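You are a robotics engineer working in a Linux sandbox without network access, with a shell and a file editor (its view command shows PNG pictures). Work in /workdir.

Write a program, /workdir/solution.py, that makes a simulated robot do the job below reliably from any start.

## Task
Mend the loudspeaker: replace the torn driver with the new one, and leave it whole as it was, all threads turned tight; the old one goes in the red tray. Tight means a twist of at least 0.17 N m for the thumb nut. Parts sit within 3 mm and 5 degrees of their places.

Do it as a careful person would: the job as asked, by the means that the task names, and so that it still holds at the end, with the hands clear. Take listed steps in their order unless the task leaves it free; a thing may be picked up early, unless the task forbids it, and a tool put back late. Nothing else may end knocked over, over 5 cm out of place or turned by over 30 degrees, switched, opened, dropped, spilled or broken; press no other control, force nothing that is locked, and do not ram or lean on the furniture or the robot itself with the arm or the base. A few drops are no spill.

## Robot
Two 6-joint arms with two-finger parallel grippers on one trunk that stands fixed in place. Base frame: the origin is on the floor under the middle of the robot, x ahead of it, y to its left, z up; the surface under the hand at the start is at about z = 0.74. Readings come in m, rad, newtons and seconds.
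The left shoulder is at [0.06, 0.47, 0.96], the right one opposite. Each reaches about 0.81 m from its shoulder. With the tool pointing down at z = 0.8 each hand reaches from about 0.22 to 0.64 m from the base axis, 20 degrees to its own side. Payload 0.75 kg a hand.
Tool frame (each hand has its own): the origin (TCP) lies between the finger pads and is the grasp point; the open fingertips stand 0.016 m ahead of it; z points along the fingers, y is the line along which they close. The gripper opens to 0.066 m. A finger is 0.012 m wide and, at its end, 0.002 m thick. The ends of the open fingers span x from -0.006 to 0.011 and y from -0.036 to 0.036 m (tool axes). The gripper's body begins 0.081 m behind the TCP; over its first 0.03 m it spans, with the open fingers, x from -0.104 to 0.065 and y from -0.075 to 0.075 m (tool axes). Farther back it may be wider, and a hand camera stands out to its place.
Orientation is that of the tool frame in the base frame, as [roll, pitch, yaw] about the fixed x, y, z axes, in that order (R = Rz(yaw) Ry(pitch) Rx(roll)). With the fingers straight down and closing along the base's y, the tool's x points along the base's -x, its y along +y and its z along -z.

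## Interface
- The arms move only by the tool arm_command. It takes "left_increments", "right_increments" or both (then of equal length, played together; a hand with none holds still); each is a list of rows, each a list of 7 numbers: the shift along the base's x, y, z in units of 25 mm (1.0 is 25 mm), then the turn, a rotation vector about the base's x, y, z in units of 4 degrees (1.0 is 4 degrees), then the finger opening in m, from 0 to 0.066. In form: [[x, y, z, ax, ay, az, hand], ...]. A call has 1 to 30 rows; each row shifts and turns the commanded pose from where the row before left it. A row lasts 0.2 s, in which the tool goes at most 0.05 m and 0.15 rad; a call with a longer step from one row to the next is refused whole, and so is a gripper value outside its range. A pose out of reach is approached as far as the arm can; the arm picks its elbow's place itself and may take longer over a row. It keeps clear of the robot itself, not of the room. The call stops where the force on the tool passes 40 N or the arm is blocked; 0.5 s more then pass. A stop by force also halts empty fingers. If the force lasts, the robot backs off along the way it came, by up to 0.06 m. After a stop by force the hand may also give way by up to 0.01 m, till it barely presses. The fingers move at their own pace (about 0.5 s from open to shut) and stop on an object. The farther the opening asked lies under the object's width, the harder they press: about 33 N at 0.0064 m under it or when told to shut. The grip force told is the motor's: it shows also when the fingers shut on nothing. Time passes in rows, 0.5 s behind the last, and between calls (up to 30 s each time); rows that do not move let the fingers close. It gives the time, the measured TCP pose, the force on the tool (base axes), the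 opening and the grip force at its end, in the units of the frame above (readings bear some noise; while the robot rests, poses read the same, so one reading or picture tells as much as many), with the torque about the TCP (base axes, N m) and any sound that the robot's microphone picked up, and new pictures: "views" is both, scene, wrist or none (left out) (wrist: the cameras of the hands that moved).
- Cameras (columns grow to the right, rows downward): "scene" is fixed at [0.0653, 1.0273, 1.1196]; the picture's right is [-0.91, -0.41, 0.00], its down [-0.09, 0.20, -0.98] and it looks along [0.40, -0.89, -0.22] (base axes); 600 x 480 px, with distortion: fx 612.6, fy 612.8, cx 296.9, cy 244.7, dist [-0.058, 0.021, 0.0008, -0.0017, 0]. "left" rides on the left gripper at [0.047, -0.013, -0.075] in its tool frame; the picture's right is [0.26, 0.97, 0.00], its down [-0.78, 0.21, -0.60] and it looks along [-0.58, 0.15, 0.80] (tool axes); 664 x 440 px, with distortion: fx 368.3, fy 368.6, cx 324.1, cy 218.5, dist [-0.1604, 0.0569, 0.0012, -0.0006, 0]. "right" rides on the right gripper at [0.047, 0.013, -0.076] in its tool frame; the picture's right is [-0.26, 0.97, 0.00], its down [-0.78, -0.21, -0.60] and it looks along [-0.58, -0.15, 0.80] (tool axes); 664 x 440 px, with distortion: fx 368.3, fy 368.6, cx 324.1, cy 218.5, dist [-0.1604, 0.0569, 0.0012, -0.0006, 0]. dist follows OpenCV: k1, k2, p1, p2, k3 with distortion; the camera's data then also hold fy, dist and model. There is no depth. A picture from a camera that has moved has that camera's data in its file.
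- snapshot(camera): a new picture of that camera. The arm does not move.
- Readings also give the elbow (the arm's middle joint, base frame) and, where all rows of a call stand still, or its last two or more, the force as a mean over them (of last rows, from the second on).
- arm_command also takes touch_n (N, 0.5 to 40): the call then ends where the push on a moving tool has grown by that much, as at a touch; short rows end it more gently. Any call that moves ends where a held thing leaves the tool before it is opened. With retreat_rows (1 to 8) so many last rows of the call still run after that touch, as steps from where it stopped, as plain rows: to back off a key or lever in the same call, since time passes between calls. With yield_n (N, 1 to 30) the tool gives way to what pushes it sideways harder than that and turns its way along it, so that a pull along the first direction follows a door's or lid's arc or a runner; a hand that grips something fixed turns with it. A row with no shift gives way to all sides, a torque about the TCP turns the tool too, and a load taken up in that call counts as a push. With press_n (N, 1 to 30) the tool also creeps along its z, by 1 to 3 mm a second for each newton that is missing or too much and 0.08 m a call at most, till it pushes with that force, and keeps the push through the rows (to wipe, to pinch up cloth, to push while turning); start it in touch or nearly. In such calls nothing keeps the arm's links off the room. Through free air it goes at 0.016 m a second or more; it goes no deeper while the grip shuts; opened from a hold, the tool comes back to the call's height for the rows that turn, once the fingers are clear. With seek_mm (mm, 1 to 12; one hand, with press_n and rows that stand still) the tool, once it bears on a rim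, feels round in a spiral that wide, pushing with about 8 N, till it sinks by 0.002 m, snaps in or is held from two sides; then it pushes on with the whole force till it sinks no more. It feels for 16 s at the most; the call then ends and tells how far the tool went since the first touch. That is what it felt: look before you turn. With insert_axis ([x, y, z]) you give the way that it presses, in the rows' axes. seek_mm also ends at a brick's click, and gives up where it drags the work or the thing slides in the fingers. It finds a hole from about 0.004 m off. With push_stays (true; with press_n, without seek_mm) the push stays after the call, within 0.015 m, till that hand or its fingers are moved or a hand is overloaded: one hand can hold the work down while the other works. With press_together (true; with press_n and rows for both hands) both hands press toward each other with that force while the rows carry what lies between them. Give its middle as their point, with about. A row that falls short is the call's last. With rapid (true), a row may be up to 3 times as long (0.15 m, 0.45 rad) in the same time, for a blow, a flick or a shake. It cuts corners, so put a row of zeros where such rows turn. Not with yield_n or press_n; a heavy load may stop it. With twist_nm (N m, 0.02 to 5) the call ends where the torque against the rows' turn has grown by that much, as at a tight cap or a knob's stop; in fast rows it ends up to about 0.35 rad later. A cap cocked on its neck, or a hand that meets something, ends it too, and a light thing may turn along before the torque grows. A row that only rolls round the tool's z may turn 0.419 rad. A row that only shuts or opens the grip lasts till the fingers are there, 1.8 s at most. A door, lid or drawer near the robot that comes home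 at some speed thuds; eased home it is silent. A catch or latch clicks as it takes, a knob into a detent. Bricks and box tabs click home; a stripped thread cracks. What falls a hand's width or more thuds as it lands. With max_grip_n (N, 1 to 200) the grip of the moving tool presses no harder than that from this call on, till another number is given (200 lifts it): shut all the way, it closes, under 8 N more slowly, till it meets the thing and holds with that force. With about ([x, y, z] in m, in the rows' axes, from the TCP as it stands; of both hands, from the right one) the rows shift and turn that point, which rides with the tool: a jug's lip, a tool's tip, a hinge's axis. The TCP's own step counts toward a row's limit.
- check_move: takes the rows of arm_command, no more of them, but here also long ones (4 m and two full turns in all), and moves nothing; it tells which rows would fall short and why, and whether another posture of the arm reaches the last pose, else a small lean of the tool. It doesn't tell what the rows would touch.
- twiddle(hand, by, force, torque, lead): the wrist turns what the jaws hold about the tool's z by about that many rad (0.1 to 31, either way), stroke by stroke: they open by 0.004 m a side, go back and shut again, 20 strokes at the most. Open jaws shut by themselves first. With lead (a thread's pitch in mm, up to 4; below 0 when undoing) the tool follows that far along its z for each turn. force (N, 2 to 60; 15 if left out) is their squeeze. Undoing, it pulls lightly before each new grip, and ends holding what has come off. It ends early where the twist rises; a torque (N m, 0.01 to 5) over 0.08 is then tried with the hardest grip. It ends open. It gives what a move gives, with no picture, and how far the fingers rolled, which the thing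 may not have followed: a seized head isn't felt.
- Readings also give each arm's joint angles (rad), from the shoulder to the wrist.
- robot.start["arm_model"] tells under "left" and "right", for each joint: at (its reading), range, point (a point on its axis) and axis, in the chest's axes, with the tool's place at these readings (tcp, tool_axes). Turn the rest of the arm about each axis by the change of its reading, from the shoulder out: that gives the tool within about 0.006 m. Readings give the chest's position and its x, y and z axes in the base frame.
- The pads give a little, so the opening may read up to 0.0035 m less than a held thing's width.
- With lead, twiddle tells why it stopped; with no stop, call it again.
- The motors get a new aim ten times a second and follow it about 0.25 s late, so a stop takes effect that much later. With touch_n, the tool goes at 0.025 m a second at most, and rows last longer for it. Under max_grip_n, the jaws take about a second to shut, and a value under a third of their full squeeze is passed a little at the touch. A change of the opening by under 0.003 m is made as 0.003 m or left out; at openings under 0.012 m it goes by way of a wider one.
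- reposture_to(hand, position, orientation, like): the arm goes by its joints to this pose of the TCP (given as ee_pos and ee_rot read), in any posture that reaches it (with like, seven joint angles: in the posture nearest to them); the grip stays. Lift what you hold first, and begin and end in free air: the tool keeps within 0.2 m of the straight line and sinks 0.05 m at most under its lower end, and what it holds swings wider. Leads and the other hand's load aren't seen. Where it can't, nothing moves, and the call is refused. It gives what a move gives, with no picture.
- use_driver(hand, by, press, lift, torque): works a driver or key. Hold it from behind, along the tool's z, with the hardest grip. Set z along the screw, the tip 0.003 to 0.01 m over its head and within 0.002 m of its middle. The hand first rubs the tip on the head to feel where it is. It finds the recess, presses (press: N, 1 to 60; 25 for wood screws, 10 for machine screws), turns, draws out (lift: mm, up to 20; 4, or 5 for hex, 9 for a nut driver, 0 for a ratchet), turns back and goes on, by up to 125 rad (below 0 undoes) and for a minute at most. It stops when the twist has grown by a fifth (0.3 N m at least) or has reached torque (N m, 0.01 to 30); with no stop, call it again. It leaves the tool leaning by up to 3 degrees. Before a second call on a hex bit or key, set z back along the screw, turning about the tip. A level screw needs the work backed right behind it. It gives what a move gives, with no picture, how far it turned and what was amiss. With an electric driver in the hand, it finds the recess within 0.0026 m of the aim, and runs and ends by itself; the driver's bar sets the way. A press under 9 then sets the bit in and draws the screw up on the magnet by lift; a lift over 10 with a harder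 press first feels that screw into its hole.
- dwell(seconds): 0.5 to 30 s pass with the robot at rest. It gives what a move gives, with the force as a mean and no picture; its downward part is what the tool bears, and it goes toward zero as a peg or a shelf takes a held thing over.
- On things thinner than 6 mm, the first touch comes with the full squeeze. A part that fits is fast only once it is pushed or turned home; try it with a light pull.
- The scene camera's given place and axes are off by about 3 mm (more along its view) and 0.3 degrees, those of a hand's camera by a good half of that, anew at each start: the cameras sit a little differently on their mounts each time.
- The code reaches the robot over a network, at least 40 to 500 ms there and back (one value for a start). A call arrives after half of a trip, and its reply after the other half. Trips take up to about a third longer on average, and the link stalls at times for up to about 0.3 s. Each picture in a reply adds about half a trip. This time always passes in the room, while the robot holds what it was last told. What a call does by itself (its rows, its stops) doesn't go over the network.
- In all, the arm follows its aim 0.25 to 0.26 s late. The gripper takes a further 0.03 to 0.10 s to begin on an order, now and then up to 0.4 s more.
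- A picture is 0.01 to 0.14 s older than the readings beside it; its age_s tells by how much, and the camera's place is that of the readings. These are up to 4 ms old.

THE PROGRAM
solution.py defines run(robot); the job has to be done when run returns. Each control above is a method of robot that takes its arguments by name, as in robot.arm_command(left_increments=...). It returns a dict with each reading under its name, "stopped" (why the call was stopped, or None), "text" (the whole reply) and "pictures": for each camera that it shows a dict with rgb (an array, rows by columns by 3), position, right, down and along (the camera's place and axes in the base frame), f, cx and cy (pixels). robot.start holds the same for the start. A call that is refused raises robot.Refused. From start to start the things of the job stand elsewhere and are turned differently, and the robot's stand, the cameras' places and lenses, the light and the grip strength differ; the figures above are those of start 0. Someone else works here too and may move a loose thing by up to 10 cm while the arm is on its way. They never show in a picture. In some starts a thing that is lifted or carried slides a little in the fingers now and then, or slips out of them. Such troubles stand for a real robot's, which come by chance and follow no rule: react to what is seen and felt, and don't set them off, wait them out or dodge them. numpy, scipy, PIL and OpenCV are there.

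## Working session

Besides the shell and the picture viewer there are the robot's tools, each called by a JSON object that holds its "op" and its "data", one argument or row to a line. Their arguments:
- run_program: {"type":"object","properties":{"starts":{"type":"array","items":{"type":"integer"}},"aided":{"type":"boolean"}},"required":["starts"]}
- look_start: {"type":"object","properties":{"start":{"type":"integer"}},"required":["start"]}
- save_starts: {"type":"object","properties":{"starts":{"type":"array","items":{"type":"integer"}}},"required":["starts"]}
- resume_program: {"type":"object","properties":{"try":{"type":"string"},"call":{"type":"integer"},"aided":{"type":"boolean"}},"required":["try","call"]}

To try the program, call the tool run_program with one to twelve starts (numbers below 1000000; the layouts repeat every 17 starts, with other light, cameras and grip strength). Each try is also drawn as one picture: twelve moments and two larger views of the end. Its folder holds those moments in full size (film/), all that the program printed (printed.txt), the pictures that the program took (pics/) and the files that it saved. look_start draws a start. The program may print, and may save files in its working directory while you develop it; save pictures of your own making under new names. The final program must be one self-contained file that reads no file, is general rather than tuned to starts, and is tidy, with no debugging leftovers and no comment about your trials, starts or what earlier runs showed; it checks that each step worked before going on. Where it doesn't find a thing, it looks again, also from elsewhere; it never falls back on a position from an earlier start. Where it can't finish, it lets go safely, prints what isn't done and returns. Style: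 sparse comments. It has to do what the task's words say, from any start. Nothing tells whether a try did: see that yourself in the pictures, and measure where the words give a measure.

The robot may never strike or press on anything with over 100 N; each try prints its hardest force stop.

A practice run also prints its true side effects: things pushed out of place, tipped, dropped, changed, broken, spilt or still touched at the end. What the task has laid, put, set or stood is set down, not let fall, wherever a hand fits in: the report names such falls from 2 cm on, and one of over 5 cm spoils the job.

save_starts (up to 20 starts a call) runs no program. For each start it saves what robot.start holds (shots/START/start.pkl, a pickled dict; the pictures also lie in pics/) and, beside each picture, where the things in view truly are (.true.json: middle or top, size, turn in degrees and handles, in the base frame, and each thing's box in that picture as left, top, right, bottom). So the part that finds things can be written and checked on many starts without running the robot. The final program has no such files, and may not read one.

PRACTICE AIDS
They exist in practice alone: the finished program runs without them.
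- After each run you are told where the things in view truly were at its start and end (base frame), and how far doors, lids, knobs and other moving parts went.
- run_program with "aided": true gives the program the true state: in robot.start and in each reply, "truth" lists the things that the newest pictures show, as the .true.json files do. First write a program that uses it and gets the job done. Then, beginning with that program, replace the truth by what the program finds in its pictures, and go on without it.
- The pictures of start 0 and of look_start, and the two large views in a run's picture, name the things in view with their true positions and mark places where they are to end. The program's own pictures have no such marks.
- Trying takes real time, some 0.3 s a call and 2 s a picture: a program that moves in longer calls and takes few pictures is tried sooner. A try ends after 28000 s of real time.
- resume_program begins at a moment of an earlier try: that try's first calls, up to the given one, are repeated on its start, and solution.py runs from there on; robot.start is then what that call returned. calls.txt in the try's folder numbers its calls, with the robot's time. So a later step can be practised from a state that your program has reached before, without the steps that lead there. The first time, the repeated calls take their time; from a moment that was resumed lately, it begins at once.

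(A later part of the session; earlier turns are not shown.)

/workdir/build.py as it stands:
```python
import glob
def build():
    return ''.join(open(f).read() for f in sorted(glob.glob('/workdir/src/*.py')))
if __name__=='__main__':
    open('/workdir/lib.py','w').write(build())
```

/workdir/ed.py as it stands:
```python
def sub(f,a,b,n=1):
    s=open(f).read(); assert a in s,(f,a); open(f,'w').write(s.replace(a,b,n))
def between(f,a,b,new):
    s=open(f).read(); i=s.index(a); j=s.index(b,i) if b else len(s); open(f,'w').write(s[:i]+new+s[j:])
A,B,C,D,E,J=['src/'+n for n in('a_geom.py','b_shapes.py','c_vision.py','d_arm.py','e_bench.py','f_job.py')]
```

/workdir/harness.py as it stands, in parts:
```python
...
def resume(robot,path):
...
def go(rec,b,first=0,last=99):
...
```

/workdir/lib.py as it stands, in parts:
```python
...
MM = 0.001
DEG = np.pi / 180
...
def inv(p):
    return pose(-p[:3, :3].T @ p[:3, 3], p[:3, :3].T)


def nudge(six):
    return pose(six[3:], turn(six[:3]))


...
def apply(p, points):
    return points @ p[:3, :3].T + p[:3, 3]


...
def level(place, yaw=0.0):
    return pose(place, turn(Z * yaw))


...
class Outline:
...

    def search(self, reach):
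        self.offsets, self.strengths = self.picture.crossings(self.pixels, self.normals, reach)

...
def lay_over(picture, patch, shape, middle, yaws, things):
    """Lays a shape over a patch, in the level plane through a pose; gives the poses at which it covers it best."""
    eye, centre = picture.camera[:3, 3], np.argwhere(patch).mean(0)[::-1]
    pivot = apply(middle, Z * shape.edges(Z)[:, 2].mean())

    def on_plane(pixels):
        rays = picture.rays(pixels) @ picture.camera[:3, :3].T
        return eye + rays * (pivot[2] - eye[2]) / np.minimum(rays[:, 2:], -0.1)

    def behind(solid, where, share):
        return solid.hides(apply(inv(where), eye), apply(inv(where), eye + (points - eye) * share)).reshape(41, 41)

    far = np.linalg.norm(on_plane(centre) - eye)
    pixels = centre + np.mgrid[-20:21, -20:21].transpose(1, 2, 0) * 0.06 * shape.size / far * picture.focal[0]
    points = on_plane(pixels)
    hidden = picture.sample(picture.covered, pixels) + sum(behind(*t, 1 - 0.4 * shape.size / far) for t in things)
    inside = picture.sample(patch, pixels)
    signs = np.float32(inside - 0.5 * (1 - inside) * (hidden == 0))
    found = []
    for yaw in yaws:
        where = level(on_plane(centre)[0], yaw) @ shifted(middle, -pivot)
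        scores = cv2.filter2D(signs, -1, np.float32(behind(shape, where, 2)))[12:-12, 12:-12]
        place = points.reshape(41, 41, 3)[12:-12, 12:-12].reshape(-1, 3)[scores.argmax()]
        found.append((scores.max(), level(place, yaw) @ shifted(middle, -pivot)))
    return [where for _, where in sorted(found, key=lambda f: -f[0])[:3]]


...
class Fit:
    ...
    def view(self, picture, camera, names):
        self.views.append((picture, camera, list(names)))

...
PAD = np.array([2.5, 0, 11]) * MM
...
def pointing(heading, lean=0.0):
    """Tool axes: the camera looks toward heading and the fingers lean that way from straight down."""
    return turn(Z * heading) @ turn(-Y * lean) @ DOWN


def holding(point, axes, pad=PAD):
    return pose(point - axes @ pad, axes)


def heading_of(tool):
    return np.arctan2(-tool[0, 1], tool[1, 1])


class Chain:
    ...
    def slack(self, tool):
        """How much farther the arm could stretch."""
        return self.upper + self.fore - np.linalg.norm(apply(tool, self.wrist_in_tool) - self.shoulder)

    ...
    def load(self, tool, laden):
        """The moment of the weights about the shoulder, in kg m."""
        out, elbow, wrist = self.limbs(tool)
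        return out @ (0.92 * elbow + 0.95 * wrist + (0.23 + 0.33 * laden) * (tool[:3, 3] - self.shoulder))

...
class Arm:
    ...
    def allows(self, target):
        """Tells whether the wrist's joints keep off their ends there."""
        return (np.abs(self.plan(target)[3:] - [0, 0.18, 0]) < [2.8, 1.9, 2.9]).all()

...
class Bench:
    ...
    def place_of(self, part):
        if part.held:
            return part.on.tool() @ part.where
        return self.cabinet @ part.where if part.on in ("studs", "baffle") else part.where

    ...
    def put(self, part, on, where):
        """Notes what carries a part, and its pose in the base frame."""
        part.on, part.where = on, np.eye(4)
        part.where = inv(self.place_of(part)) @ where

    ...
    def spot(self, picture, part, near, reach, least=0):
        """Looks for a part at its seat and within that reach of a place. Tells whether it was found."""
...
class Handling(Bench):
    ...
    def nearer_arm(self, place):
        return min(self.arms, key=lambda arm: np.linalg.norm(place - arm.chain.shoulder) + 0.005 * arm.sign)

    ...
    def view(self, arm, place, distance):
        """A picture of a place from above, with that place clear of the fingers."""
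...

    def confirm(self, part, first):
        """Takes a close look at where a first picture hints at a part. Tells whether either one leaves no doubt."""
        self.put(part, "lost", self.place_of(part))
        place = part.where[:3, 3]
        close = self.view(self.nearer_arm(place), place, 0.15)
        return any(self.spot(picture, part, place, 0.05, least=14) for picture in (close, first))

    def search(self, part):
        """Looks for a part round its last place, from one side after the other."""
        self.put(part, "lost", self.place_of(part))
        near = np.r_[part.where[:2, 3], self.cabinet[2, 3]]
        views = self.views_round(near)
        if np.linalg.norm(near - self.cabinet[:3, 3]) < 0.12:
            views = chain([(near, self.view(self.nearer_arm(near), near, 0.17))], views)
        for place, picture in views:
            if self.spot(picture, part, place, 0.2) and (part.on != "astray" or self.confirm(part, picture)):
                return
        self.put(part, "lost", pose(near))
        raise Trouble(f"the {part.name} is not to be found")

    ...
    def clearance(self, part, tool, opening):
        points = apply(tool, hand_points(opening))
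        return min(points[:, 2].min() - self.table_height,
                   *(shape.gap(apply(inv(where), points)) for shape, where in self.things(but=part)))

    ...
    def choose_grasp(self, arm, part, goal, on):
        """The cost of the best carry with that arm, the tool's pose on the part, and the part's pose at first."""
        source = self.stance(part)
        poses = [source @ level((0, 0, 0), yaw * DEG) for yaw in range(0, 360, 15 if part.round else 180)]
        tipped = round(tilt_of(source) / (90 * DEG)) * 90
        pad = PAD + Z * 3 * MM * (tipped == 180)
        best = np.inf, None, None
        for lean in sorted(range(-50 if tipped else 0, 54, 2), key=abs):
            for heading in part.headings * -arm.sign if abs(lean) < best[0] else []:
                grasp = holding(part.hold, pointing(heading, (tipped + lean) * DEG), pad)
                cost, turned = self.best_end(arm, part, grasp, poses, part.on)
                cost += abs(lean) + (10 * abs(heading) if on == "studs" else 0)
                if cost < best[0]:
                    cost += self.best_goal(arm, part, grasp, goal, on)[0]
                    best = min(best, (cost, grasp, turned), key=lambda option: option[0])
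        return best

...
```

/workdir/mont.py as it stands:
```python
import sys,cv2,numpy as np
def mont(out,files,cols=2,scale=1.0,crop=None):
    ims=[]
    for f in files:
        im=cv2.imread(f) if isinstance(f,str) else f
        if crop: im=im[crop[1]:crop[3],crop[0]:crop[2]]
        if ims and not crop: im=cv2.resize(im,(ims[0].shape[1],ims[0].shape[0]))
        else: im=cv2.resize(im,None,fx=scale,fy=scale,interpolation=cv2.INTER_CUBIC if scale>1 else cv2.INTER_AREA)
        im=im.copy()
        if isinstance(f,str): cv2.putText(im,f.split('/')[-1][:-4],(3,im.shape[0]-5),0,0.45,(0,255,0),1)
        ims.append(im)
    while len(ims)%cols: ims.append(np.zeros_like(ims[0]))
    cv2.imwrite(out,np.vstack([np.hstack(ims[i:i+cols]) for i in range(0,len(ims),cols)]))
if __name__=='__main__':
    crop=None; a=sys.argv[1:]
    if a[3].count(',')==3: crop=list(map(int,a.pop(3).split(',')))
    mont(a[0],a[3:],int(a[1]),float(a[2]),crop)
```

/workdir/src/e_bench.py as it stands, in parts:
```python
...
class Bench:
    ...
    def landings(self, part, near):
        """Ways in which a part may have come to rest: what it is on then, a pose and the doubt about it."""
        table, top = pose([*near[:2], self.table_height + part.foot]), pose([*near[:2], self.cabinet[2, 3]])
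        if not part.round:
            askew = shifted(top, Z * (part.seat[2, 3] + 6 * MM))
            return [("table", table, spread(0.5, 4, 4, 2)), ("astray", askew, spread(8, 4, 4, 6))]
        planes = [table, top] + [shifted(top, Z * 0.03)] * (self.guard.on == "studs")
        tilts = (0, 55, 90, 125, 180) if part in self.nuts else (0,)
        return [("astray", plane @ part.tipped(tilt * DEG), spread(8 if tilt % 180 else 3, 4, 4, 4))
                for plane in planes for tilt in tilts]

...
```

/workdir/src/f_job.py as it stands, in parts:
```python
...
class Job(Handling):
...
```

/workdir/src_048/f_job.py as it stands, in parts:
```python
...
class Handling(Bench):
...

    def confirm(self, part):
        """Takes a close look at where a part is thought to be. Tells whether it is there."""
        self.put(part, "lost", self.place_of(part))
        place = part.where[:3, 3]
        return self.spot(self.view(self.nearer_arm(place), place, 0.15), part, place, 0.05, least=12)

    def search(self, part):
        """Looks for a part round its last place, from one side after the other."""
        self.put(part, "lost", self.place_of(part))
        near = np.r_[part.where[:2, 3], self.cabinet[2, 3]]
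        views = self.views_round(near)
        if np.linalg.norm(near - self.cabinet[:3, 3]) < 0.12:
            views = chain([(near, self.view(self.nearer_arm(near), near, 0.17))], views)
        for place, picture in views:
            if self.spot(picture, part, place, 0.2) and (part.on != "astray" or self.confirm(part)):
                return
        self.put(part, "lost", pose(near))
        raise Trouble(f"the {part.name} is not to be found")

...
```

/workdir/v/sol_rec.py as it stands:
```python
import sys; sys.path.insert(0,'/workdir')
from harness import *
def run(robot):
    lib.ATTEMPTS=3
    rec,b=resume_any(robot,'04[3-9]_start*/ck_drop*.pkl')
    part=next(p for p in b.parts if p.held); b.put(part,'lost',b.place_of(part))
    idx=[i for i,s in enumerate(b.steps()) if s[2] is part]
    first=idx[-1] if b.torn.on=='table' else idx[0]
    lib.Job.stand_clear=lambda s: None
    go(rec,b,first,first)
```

View /workdir/v/m.png

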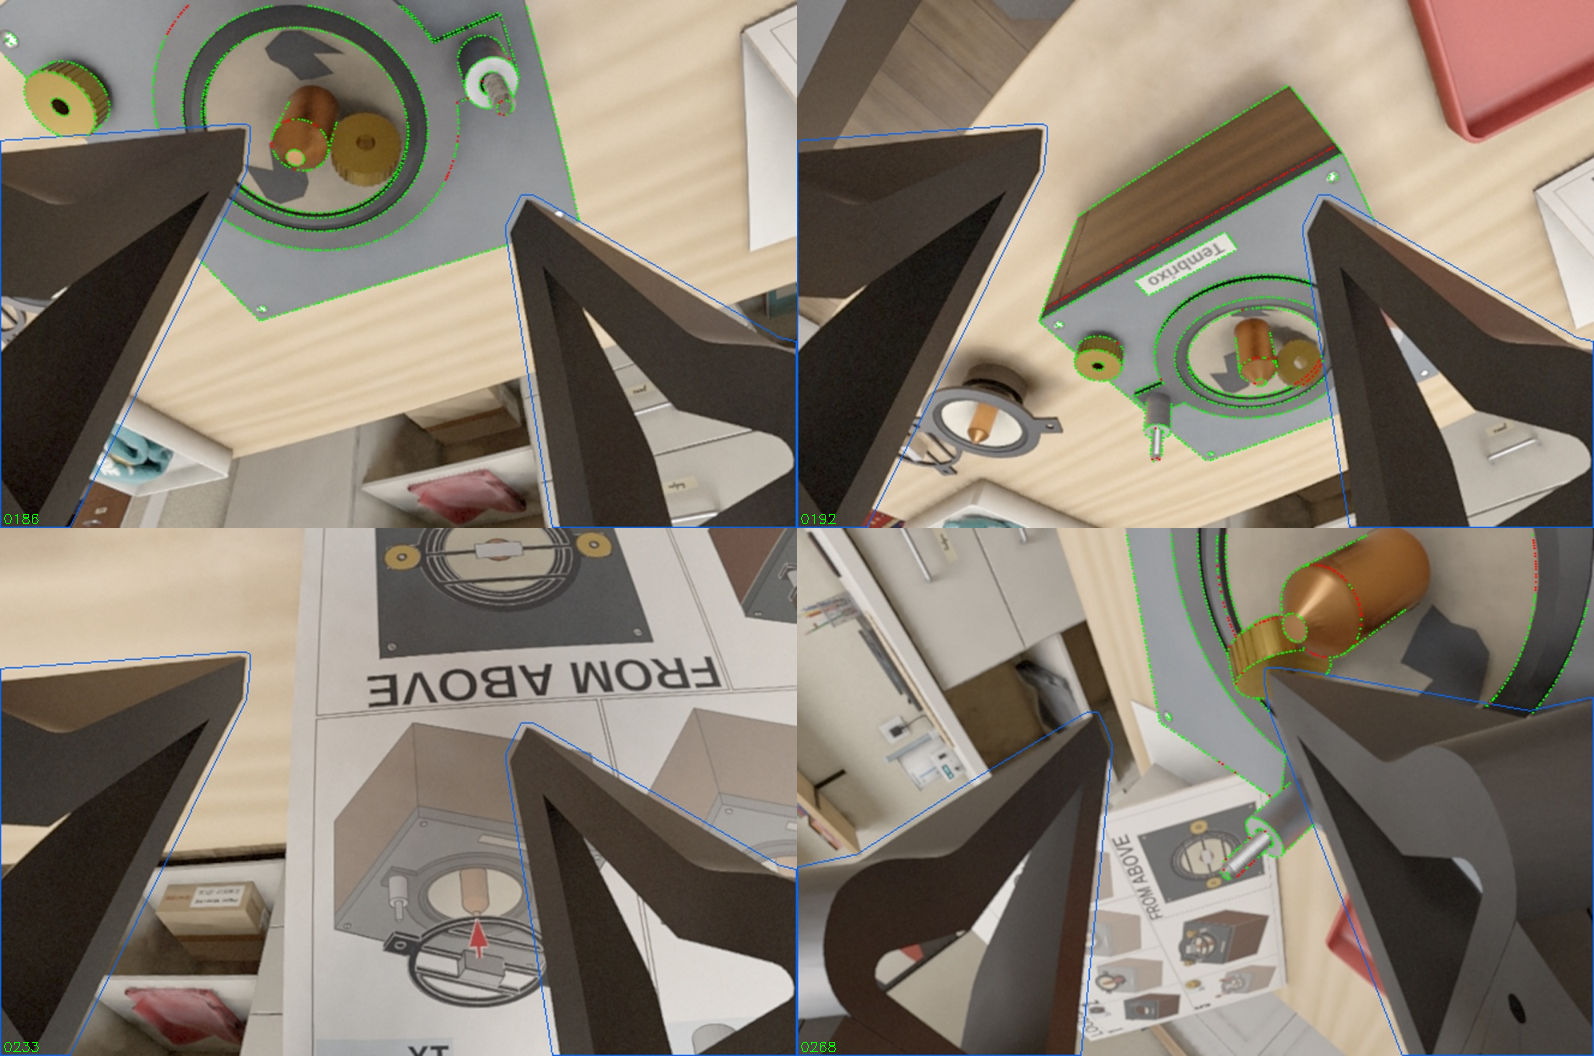

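```bash
cd /workdir && python3 - <<'E'
from ed import *
sub(C,"""    return [where for _, where in sorted(found, key=lambda f: -f[0])[:3]]
""","""    found.sort(key=lambda f: -f[0])
    return [where for score, where in found[:10] if score >= min(0.8 * found[0][0], found[0][0])]
""")
between(J,"    def confirm(self","    def search(self",'''    def confirm(self, part):
        """Takes a close look at where a part is thought to be. Tells whether it is there."""
        self.put(part, "lost", self.place_of(part))
        place = apply(part.where, part.hold)
        return self.spot(self.view(self.nearer_arm(place), place, 0.15), part, place, 0.025, least=14)

''')
sub(J,'self.confirm(part, picture)):','self.confirm(part)):')
sub(J,"pad = PAD + Z * 3 * MM * (tipped == 180)","pad = PAD + Z * 3 * MM * (tipped > 0)")
E
python3 build.py; time python3 t53.py -1
```

```text
044_start48#96   t180 T  7s | 0.66  62 d  6 t178 y -19 | 0.61  32 d  6 t  3 y 165
044_start48#99   t180 T  5s | 0.67  53 d  5 t179 y -16 | 0.62  31 d  5 t  2 y 161
044_start49#134  t180 F  1s | 0.20 -15 d232 t  0 y-155 | 
044_start49#136  t180 F  0s | 0.22 -10 d231 t  0 y 169 | 
044_start49#138  t180 T  2s | 0.62  36 d  6 t179 y 171 | 0.58  21 d  4 t  1 y 176
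044_start55#531  t  0 T  5s | 0.62  39 d  4 t  2 y 133 | 0.50  22 d  9 t 48 y 124
044_start47#470  t  0 T  6s | 0.54  25 d  9 t 36 y-123 | 0.38   8 d  6 t176 y  71
049_start56#65   t -1 T  2s | 0.48  10 d332 t 95 y  13 | 0.45   8 d332 t123 y  71
049_start56#67   t -1 F  0s | 0.26  -5 d121 t  0 y-124 | 
049_start56#75   t 90 F  1s | 0.43   7 d242 t 58 y -74 | 0.41   6 d239 t124 y-121
049_start56#78   t 90 T  3s | 0.49  13 d200 t 51 y   3 | 0.42   8 d200 t129 y 150
049_start56#84   t 90 T  4s | 0.57  20 d  2 t 87 y  21 | 0.59  16 d  6 t 90 y-160
049_start56#87   t 90 T  4s | 0.61  28 d  1 t 83 y  21 | 0.46  11 d195 t178 y 147
049_start56#90   t 90 T  2s | 0.54  16 d  2 t 90 y  19 | 0.49  15 d  4 t 89 y-161
049_start56#92   t 90 T  3s | 0.60  38 d  0 t 90 y  20 | 0.44  13 d  5 t 45 y-165
049_start56#98   t 90 T  4s | 0.55  21 d  2 t 86 y  19 | 0.49  12 d232 t125 y-153
049_start56#100  t 90 T  4s | 0.60  24 d  1 t 87 y  20 | 0.59  17 d  6 t 91 y-161
049_start56#103  t 90 T  4s | 0.59  27 d  1 t 84 y  20 | 0.47  11 d194 t 55 y -26
049_start56#108  t 90 T  3s | 0.59  36 d  1 t 91 y  20 | 0.44  13 d  3 t 73 y-157
046_start48#101  t180 T  5s | 0.66  60 d  4 t178 y -21 | 0.59  32 d  5 t  2 y 156
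046_start48#128  t  0 T  6s | 0.66  43 d  3 t  1 y 112 | 0.49  22 d 39 t 95 y  81
046_start48#131  t  0 T  7s | 0.66  42 d  3 t  2 y 141 | 0.51  22 d 41 t 96 y  81
046_start48#139  t  0 T  7s | 0.68  43 d  3 t  3 y 141 | 0.50  20 d 43 t 97 y  81
046_start48#141  t  0 T  7s | 0.65  42 d  3 t  2 y 142 | 0.46   9 d332 t120 y  78
047_start49#140  t180 T  2s | 0.60  27 d  5 t179 y 129 | 0.62  17 d  5 t  6 y-147
047_start49#174  t  0 T  6s | 0.67  45 d  5 t  1 y-130 | 0.47  17 d  9 t 57 y-143
047_start49#177  t  0 T  5s | 0.67  44 d  4 t  2 y-135 | 0.46  15 d  9 t 52 y-142
050_start30#61   t 62 T  5s | 0.52  11 d  6 t 63 y 138 | 0.45   8 d 40 t 51 y  11
050_start30#64   t 62 T  6s | 0.57  17 d  9 t116 y 172 | 0.46  13 d  4 t  2 y  70
050_start30#66   t 62 T  4s | 0.48  19 d 10 t125 y 149 | 0.46   9 d 14 t 57 y -12
050_start30#184  t 59 T  3s | 0.52  17 d  5 t 59 y 141 | 0.39   5 d  6 t 47 y  83
050_start30#186  t 59 T  3s | 0.54  21 d  5 t 60 y 145 | 0.42  10 d  5 t 53 y  83
050_start30#188  t 59 T  3s | 0.61  28 d  5 t 60 y 140 | 0.42   9 d  6 t 47 y-154
050_start30#190  t 59 T  3s | 0.48  16 d  8 t 43 y 154 | 0.41   9 d  5 t 53 y  90
050_start30#192  t 59 T  2s | 0.56  20 d  8 t 49 y 161 | 0.38   5 d  9 t 55 y  90
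050_start30#194  t 59 T  3s | 0.59  16 d  5 t 62 y 142 | 0.42  10 d  4 t 49 y  83
050_start30#198  t 59 T  3s | 0.61  27 d  5 t 59 y 140 | 0.43  11 d  8 t  2 y -69
050_start30#204  t 59 T  3s | 0.57  14 d  5 t 62 y 143 | 0.42  12 d  5 t  2 y -23
050_start30#214  t 59 T  3s | 0.65  38 d  5 t 60 y 141 | 0.43   6 d  5 t 39 y  25
050_start30#223  t 59 F  0s | 0.00   0 d 63 t  0 y   0 | 
050_start30#231  t 59 T  2s | 0.51  15 d287 t126 y 177 | 0.47  10 d288 t 54 y  -4
050_start30#233  t 59 F  2s | 0.44   7 d280 t 87 y -98 | 0.41   5 d371 t 85 y -27
050_start30#244  t 59 T  2s | 0.48  12 d300 t115 y-174 | 0.48  11 d301 t 64 y  -2
050_start30#246  t 59 T  3s | 0.40   2 d370 t 63 y  40 | 0.33   1 d372 t 88 y 140
050_start30#250  t 59 T  4s | 0.61  18 d  7 t 59 y 140 | 0.47  15 d330 t 60 y  -1
050_start30#252  t 59 T  3s | 0.57  14 d  5 t 62 y 143 | 0.42  12 d  5 t  2 y -10
050_start30#262  t 59 T  3s | 0.61  17 d  5 t 61 y 142 | 0.42   9 d  4 t 49 y  83
real	1m28.086s
user	2m43.800s
sys	0m1.559s
```

```bash
cd /workdir && sed -i 's/place, 0.025, least=14)/place, 0.025, least=12)/' src/f_job.py && sed -i 's/spread(8 if tilt % 180 else 3, 4, 4, 4)/spread(8 if tilt % 180 else 1.5, 4, 4, 4)/' src/e_bench.py && python3 build.py && python3 t53.py -1 | grep "t  0 [TF]\|t180 [TF]"; cat > v/sol_cone.py <<'E'
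import sys; sys.path.insert(0,'/workdir')
from harness import *
def run(robot):
    lib.ATTEMPTS=4
    rec,b=resume(robot,'050_start30/ck_2.pkl')
    lib.Job.stand_clear=lambda s: None
    go(rec,b,3,4)
E
cp v/sol_cone.py solution.py; grep CHECKPOINT runs/050_start30/log.txt | cut -c1-60; sed -n '1,3p;118,122p' runs/050_start30/calls.txt | cut -c1-150
```

```text
044_start48#96   t180 T  7s | 0.66  61 d  6 t179 y -18 | 0.60  32 d  5 t  1 y 167
044_start48#99   t180 T  5s | 0.67  52 d  5 t179 y -16 | 0.61  30 d  5 t  1 y 161
044_start49#134  t180 F  0s | 0.20 -15 d232 t  0 y-155 | 
044_start49#136  t180 F  0s | 0.22 -10 d231 t  0 y 169 | 
044_start49#138  t180 T  2s | 0.62  35 d  6 t180 y 171 | 0.58  21 d  4 t  0 y 174
044_start55#531  t  0 T  6s | 0.62  39 d  4 t  1 y 132 | 0.50  22 d  9 t 48 y 124
044_start47#470  t  0 T  6s | 0.61  41 d  4 t  1 y-117 | 0.37   6 d  6 t179 y  71
046_start48#101  t180 T  5s | 0.65  59 d  4 t179 y -21 | 0.58  31 d  4 t  1 y 158
046_start48#128  t  0 T  6s | 0.66  43 d  3 t  1 y 115 | 0.49  22 d 39 t 95 y  81
046_start48#131  t  0 T  6s | 0.65  41 d  3 t  1 y 137 | 0.51  22 d 41 t 96 y  81
046_start48#139  t  0 T  6s | 0.67  40 d  3 t  1 y 145 | 0.50  20 d 43 t 97 y  81
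046_start48#141  t  0 T  7s | 0.64  39 d  3 t  2 y 145 | 0.46   9 d332 t120 y  78
047_start49#140  t180 T  2s | 0.61  28 d  5 t180 y 131 | 0.62  20 d  4 t  1 y-171
047_start49#174  t  0 T  5s | 0.67  44 d  4 t  0 y-114 | 0.47  17 d  9 t 57 y-143
047_start49#177  t  0 T  5s | 0.66  44 d  4 t  1 y-129 | 0.46  15 d  9 t 52 y-142
=== CHECKPOINT 0 at call 89, wall 164 {'arm_command': 60, 's
=== CHECKPOINT 1 at call 152, wall 480 {'arm_command': 331, 
=== CHECKPOINT 2 at call 177, wall 562 {'arm_command': 401, 
1 7.4 s reposture_to
2 8.2 s reposture_to
3 10.9 s arm_command
118 323.1 s snapshot
119 331.2 s arm_command
120 331.3 s snapshot
121 339.2 s arm_command
122 339.3 s snapshot
```

{"op": "resume_program", "data": {
  "try": "050_start30",
  "call": 177,
  "aided": true
}}

```text
start 30: the program ran to its end; ended at 511 s after 29 calls; force stops 0; side effects: none; picture: runs/051_start30/film.png
truly, at the start (base frame, m): new driver middle [0.392, -0.276, 0.774], turned 51.0 degrees; spacer sleeve middle [0.41, 0.067, 0.865], turned -90.0 degrees; spacer sleeve middle [0.41, -0.067, 0.865], turned -90.0 degrees; speaker guard middle [0.41, 0.0, 0.885], turned -90.0 degrees; thumb nut middle [0.41, 0.067, 0.888], turned -90.0 degrees; thumb nut middle [0.41, -0.067, 0.888], turned -90.0 degrees; torn driver middle [0.41, 0.0, 0.836], turned -90.0 degrees; red tray top [0.38, 0.281, 0.745], turned -100.0 degrees; loudspeaker cabinet middle [0.41, 0.0, 0.816], turned -90.0 degrees; red tray middle [0.38, 0.281, 0.754], turned -100.0 degrees
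truly, at the end (base frame, m): new driver middle [0.392, -0.276, 0.774], turned 51.0 degrees; spacer sleeve middle [0.431, 0.073, 0.865], turned -99.0 degrees; spacer sleeve middle [0.411, -0.059, 0.865], turned -99.0 degrees; speaker guard middle [0.388, -0.459, 0.749], turned -30.0 degrees; thumb nut middle [0.438, 0.022, 0.857], turned -40.0 degrees; thumb nut middle [0.36, -0.052, 0.857], turned 137.0 degrees; torn driver middle [0.421, 0.007, 0.836], turned -99.0 degrees; red tray top [0.38, 0.281, 0.745], turned -100.0 degrees; loudspeaker cabinet middle [0.421, 0.008, 0.816], turned -99.0 degrees; red tray middle [0.38, 0.281, 0.754], turned -100.0 degrees; loudspeaker leaflet middle [0.637, 0.411, 0.873], turned -93.0 degrees
Trying again, as the left nut is out of reach
Trying again, as the left nut is out of reach
Trying again, as the left nut is out of reach
TROUBLE in 3 take_off_nut left nut the left nut is out of reach
```

```bash
cd /workdir && cut -c1-210 runs/051_start30/log.txt | grep -v "^      miss\|seek" | head -120
```

```text
===== 3 take_off_nut left nut
  #178 t428 arm_ r n3 d[ 0.  -0.3 -4.7] r1  -> [ 389.2 -462.2  924.8] F[-0.8  0.4 -0.7] T[0.0, 0.02, -0.03] w36.9 g0
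  look #179 r 3.1s cab 0.00/0 jump [ 0.00 -0.00 -0.00 |  -0.00   0.00   0.00] gg:0.85/75 nd:0.68/236
  #180 t431 repo r n1 d[0 0 0] r0  -> [ 271.8 -409.7 1021.6] F[2.8 0.1 0.5] T[0.03, -0.06, 0.0] w36.9 g0
  #181 t432 repo l n1 d[0 0 0] r0  -> [ 268.   400.1 1020.6] F[ 0.2 -0.2 -0.4] T[-0.02, 0.01, 0.03] w66.0 g0
  #182 t435 arm_ l n13 d[  99.6 -355.2  -76.4] r35  -> [368.4  47.  938.7] F[-3.4  3.5 -1. ] T[-0.06, -0.03, 0.03] w66.0 g0
  look #183 l 1.8s cab 0.75/370 jump [ 0.17 -0.02 -0.04 |   0.40   0.10   0.08] rn:0.65/17 ls:0.75/28 rs:0.67/42 td:0.74/748
  look #184 l 9.5s cab 0.76/372 jump [ 0.02  0.00 -0.01 |  -0.51   0.27  -0.22] rn:0.68/16 ls:0.75/30 rs:0.68/42 td:0.74/749
  #185 t444 arm_ l n4 d[ 57.4  -3.9 -10. ] r8  -> [425.2  44.9 928.9] F[-2.9  2.9  0.2] T[0.08, 0.06, 0.02] w66.0 g0
  look #186 l 1.7s cab 0.79/202 jump [ 0.05 -0.13  0.02 |   0.44   0.03   0.16] rn:0.75/101 ls:0.82/79 td:0.71/716
  #187 t448 arm_ l n3 d[-2.  -7.8  0. ] r1  -> [423.1  34.7 929.1] F[-3.9  4.1 -0.2] T[-0.07, -0.07, 0.05] w66.0 g0
  look #188 l 1.6s cab 0.80/228 jump [-0.00 -0.07 -0.01 |   0.19   0.15   0.01] rn:0.76/113 ls:0.84/82 td:0.71/708
RECOVER left nut astray [-74.16 23.94 123.41 | 446.04  21.54 853.46] tilt 61
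     TRUTH thumb nut [0.438, 0.022, 0.857] -40.0 59
     TRUTH thumb nut [0.36, -0.052, 0.857] 137.0 0
     TRUTH loudspeaker cabinet [0.421, 0.008, 0.816] -99.0 0
PRINT Trying again, as the left nut is out of reach
  #189 t464 arm_ l n3 d[0.3 0.4 5. ] r0  -> [423.5  34.4 930. ] F[-1.   1.  -0.3] T[0.0, -0.04, 0.03] w36.9 g0
  look #190 l 2.1s cab 0.79/213 jump [ 0.01  0.05  0.00 |  -0.07   0.23  -0.06] rn:0.74/115 ls:0.83/82 td:0.71/645
  #191 t465 arm_ l n3 d[-0.6  2.2  8.1] r2  -> [422.6  35.7 928.7] F[ 3.3 -4.3  1. ] T[0.06, 0.07, -0.01] w66.0 g0
  look #192 l 1.5s cab 0.79/222 jump [ 0.03 -0.05 -0.02 |   0.10  -0.08  -0.15] rn:0.74/113 ls:0.83/83 td:0.71/704
  #193 t470 arm_ l n3 d[  3.7  -2.6 -13.2] r1  -> [424.9  33.2 928.7] F[-3.1  3.7 -0.4] T[-0.07, -0.07, -0.02] w66.0 g0
  look #194 l 1.6s cab 0.79/228 jump [-0.02 -0.03  0.03 |   0.20   0.04   0.22] rn:0.74/117 ls:0.83/83 td:0.71/674
RECOVER left nut astray [-73.72 24.99 122.95 | 445.89  21.49 853.52] tilt 61
     TRUTH thumb nut [0.438, 0.022, 0.857] -40.0 59
     TRUTH thumb nut [0.36, -0.052, 0.857] 137.0 0
     TRUTH loudspeaker cabinet [0.421, 0.008, 0.816] -99.0 0
PRINT Trying again, as the left nut is out of reach
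  #195 t484 arm_ l n3 d[-1.3 -1.1  4.7] r1  -> [425.4  33.  928.3] F[ 1.2 -1.3 -0.1] T[0.06, 0.02, 0.02] w36.9 g0
  look #196 l 1.6s cab 0.80/209 jump [ 0.03  0.03 -0.02 |  -0.07   0.06  -0.16] rn:0.75/117 ls:0.83/83 td:0.70/616
  #197 t486 arm_ l n3 d[-3.   3.2  8.6] r1  -> [422.6  35.2 928. ] F[ 3.7 -4.4  0.5] T[0.03, 0.1, 0.0] w66.0 g0
  look #198 l 1.6s cab 0.79/224 jump [-0.02  0.03  0.03 |  -0.16   0.13  -0.06] rn:0.74/116 ls:0.83/84 td:0.71/703
  #199 t490 arm_ l n3 d[  3.4  -1.1 -13.5] r1  -> [425.2  34.5 927.9] F[-3.1  5.2 -0.7] T[-0.04, -0.06, -0.01] w66.0 g0
  look #200 l 1.9s cab 0.79/226 jump [-0.01 -0.07  0.01 |   0.19  -0.01   0.08] rn:0.75/116 ls:0.83/82 td:0.71/684
RECOVER left nut astray [-74.11 24.67 123.06 | 445.89  21.48 853.53] tilt 62
     TRUTH thumb nut [0.438, 0.022, 0.857] -40.0 59
     TRUTH thumb nut [0.36, -0.052, 0.857] 137.0 0
     TRUTH loudspeaker cabinet [0.421, 0.008, 0.816] -99.0 0
PRINT Trying again, as the left nut is out of reach
  #201 t505 arm_ l n3 d[-0.1 -0.8  4.1] r1  -> [425.3  34.4 927.8] F[-0.7  1.4 -0.6] T[-0.01, -0.02, -0.02] w36.9 g0
  look #202 l 1.7s cab 0.79/208 jump [ 0.04  0.02  0.01 |  -0.00   0.05  -0.02] rn:0.75/116 ls:0.83/82 td:0.70/630
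  #203 t506 arm_ l n3 d[-3.   1.7  9.1] r1  -> [423.7  36.1 928.3] F[ 5.2 -5.3 -0.3] T[0.02, 0.13, 0.01] w66.0 g0
  look #204 l 1.5s cab 0.79/226 jump [-0.01 -0.02 -0.01 |   0.04  -0.05  -0.03] rn:0.74/115 ls:0.82/82 td:0.71/691
  #205 t511 arm_ l n3 d[  2.7  -3.1 -13.1] r2  -> [424.5  33.  928.2] F[-3.8  3.7 -0.6] T[-0.06, -0.08, 0.0] w66.0 g0
  look #206 l 1.5s cab 0.81/229 jump [ 0.03 -0.07  0.01 |   0.12  -0.01  -0.07] rn:0.74/116 ls:0.83/83 td:0.71/685
RECOVER left nut astray [-75.87 25.84 127.00 | 446.03  22.03 854.29] tilt 62
     TRUTH thumb nut [0.438, 0.022, 0.857] -40.0 59
     TRUTH thumb nut [0.36, -0.052, 0.857] 137.0 0
     TRUTH loudspeaker cabinet [0.421, 0.008, 0.816] -99.0 0
PRINT TROUBLE in 3 take_off_nut left nut the left nut is out of reach
     TRUTH new driver [0.392, -0.276, 0.774] 51.0 0
     TRUTH spacer sleeve [0.431, 0.073, 0.865] -99.0 0
     TRUTH spacer sleeve [0.411, -0.059, 0.865] -99.0 0
     TRUTH speaker guard [0.388, -0.459, 0.749] -30.0 0
     TRUTH thumb nut [0.438, 0.022, 0.857] -40.0 59
     TRUTH thumb nut [0.36, -0.052, 0.857] 137.0 0
     TRUTH torn driver [0.421, 0.007, 0.836] -99.0 0
     TRUTH loudspeaker cabinet [0.421, 0.008, 0.816] -99.0 0
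```

```bash
cd /workdir && cat > t57.py <<'E'
import sys,pickle; sys.path.insert(0,'/workdir')
from viz import *
import lib
n,b=pickle.load(open('runs/050_start30/ck_2.pkl','rb')); part=b.nuts[0]
b.put(part,'astray',nudge(np.r_[np.array([-74.11,24.67,123.06])*DEG,np.array([445.89,21.48,853.53])*MM]))
print('hold in cab',(apply(inv(b.cabinet)@part.where,part.hold)/MM).round(1))
src=part.where
for pad in 3,5:
  for lean in range(-90,100,10):
    if abs(lean)<30: continue
    grasp=holding(part.hold,pointing(0,lean*DEG),PAD+Z*pad*MM)
    o=[]
    for yaw in range(0,360,15):
        tool=src@level((0,0,0),yaw*DEG)@grasp
        if -tool[2,2]>.7:
            o.append((b.clearance(part,tool,part.width+.012)/MM,b.clearance(part,tool,part.width+.008)/MM,heading_of(tool)/DEG,np.arccos(-tool[2,2])/DEG,[(round(a.chain.slack(tool)/MM),bool(a.allows(tool))) for a in b.arms]))
    o.sort(key=lambda x:-x[0])
    print(pad,lean,*['| gap %.1f %.1f head %.0f tilt %.0f %s'%x for x in o[:2]])
E
python3 t57.py
```

```text
hold in cab [13.6 17.9  7.8]
3 -90 | gap -0.8 -0.9 head -24 tilt 39 [(-63, False), (-128, False)] | gap -3.2 -2.9 head -32 tilt 31 [(-77, False), (-79, False)]
3 -80 | gap -1.3 -1.6 head -24 tilt 32 [(-31, False), (-125, False)] | gap -1.6 -1.7 head -14 tilt 45 [(-13, False), (-166, False)]
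3 -70 | gap -1.7 -1.4 head -14 tilt 40 [(21, True), (-160, False)] | gap -2.0 -1.6 head -24 tilt 27 [(3, True), (-120, False)]
3 -60 | gap -1.7 -1.5 head -14 tilt 38 [(55, True), (-151, False)] | gap -2.5 -1.6 head -24 tilt 25 [(38, True), (-114, False)]
3 -50 | gap -1.7 -1.7 head -24 tilt 26 [(73, True), (-106, False)] | gap -1.7 -1.8 head -14 tilt 37 [(89, True), (-139, False)]
3 -40 | gap -1.7 -2.6 head -14 tilt 39 [(122, True), (-125, False)] | gap -1.8 -1.9 head -24 tilt 30 [(107, True), (-97, False)]
3 -30 | gap -1.7 -2.0 head -14 tilt 43 [(151, True), (-109, True)] | gap -2.1 -2.0 head -24 tilt 37 [(139, True), (-86, True)]
3 30 | gap -1.3 -1.3 head 156 tilt 37 [(143, False), (-85, False)] | gap -1.7 -2.7 head 166 tilt 43 [(155, False), (-106, False)]
3 40 | gap -1.4 -1.6 head 156 tilt 30 [(112, False), (-95, False)] | gap -1.7 -1.7 head 166 tilt 39 [(126, False), (-123, False)]
3 50 | gap -1.6 -1.7 head 166 tilt 37 [(94, False), (-137, False)] | gap -1.7 -1.7 head 156 tilt 26 [(78, False), (-105, False)]
3 60 | gap -1.6 -1.7 head 166 tilt 38 [(60, False), (-149, False)] | gap -1.6 -1.7 head 156 tilt 25 [(43, False), (-113, False)]
3 70 | gap -1.7 -1.6 head 156 tilt 27 [(8, True), (-119, False)] | gap -1.7 -1.3 head 166 tilt 40 [(25, False), (-159, False)]
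3 80 | gap -1.7 -1.7 head 156 tilt 32 [(-26, False), (-124, False)] | gap -2.6 -1.4 head 166 tilt 45 [(-9, True), (-165, False)]
3 90 | gap -1.7 -1.6 head 156 tilt 39 [(-58, False), (-127, False)] | gap -3.3 -3.1 head 148 tilt 31 [(-72, False), (-79, False)]
5 -90 | gap -1.7 -1.5 head -24 tilt 39 [(-64, False), (-129, False)] | gap -2.5 -1.6 head -32 tilt 31 [(-78, False), (-80, False)]
5 -80 | gap -1.5 -1.0 head -24 tilt 32 [(-31, False), (-126, False)] | gap -1.6 -1.7 head -14 tilt 45 [(-14, False), (-168, False)]
5 -70 | gap -1.0 -1.1 head -32 tilt 15 [(-12, False), (-75, False)] | gap -1.0 -0.6 head -24 tilt 27 [(3, True), (-121, False)]
5 -60 | gap -0.7 -1.0 head -32 tilt 12 [(24, True), (-71, False)] | gap -1.2 -0.6 head -24 tilt 25 [(38, True), (-115, False)]
5 -50 | gap -1.7 -1.7 head -14 tilt 37 [(90, True), (-140, False)] | gap -1.8 -2.0 head -32 tilt 16 [(60, True), (-68, False)]
5 -40 | gap -1.7 -1.9 head -14 tilt 39 [(123, True), (-126, False)] | gap -2.5 -1.5 head -24 tilt 30 [(108, True), (-97, False)]
5 -30 | gap -1.8 -1.7 head -14 tilt 43 [(152, True), (-110, True)] | gap -1.9 -2.3 head -24 tilt 37 [(140, True), (-87, True)]
5 30 | gap -1.7 -1.6 head 166 tilt 43 [(156, False), (-107, False)] | gap -1.7 -1.7 head 156 tilt 37 [(144, False), (-85, False)]
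5 40 | gap -1.3 -1.7 head 156 tilt 30 [(112, False), (-96, False)] | gap -1.5 -1.6 head 166 tilt 39 [(127, False), (-124, False)]
5 50 | gap -0.9 -1.1 head 156 tilt 26 [(78, False), (-106, False)] | gap -1.2 -1.6 head 148 tilt 16 [(65, True), (-67, False)]
5 60 | gap -0.6 -1.0 head 148 tilt 12 [(28, True), (-71, False)] | gap -1.4 -0.6 head 156 tilt 25 [(43, False), (-114, False)]
5 70 | gap -1.2 -1.2 head 148 tilt 15 [(-7, False), (-74, False)] | gap -1.6 -1.7 head 156 tilt 27 [(8, True), (-120, False)]
5 80 | gap -1.6 -1.5 head 156 tilt 32 [(-27, False), (-125, False)] | gap -1.7 -1.5 head 166 tilt 45 [(-9, True), (-167, False)]
5 90 | gap -1.6 -1.6 head 156 tilt 39 [(-59, False), (-129, False)] | gap -1.8 -1.8 head 148 tilt 31 [(-74, False), (-79, False)]
```

```bash
cd /workdir && cp v/sol_rec.py solution.py
```

```text
(no output)
```

{"op": "resume_program", "data": {
  "try": "044_start56",
  "call": 60,
  "aided": true
}}

```text
start 56: the program ran to its end; ended at 347 s after 76 calls; force stops 0; side effects: none; picture: runs/052_start56/film.png
truly, at the start (base frame, m): new driver middle [0.397, -0.36, 0.774], turned -41.0 degrees; spacer sleeve middle [0.41, 0.017, 0.865], turned -90.0 degrees; spacer sleeve middle [0.41, -0.117, 0.865], turned -90.0 degrees; speaker guard middle [0.41, -0.05, 0.885], turned -90.0 degrees; thumb nut middle [0.41, 0.017, 0.888], turned -90.0 degrees; thumb nut middle [0.41, -0.117, 0.888], turned -90.0 degrees; torn driver middle [0.41, -0.05, 0.836], turned -90.0 degrees; red tray top [0.376, 0.216, 0.745], turned -79.0 degrees; loudspeaker cabinet middle [0.41, -0.05, 0.816], turned -90.0 degrees; red tray middle [0.376, 0.216, 0.754], turned -79.0 degrees; loudspeaker leaflet middle [0.636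, 0.334, 0.873], turned -83.0 degrees
truly, at the end (base frame, m): new driver middle [0.397, -0.36, 0.774], turned -41.0 degrees; spacer sleeve middle [0.418, 0.021, 0.865], turned -93.0 degrees; spacer sleeve middle [0.41, -0.113, 0.865], turned -93.0 degrees; speaker guard middle [0.414, -0.046, 0.885], turned -93.0 degrees; thumb nut middle [0.366, 0.025, 0.857], turned -116.0 degrees; thumb nut middle [0.41, -0.113, 0.888], turned -93.0 degrees; torn driver middle [0.414, -0.046, 0.836], turned -93.0 degrees; red tray top [0.376, 0.216, 0.745], turned -79.0 degrees; loudspeaker cabinet middle [0.414, -0.046, 0.816], turned -93.0 degrees; red tray middle [0.376, 0.216, 0.754], turned -79.0 degrees; loudspeaker leaflet middle [0.636, 0.334, 0.873], turned -83.0 degrees
DONE
```

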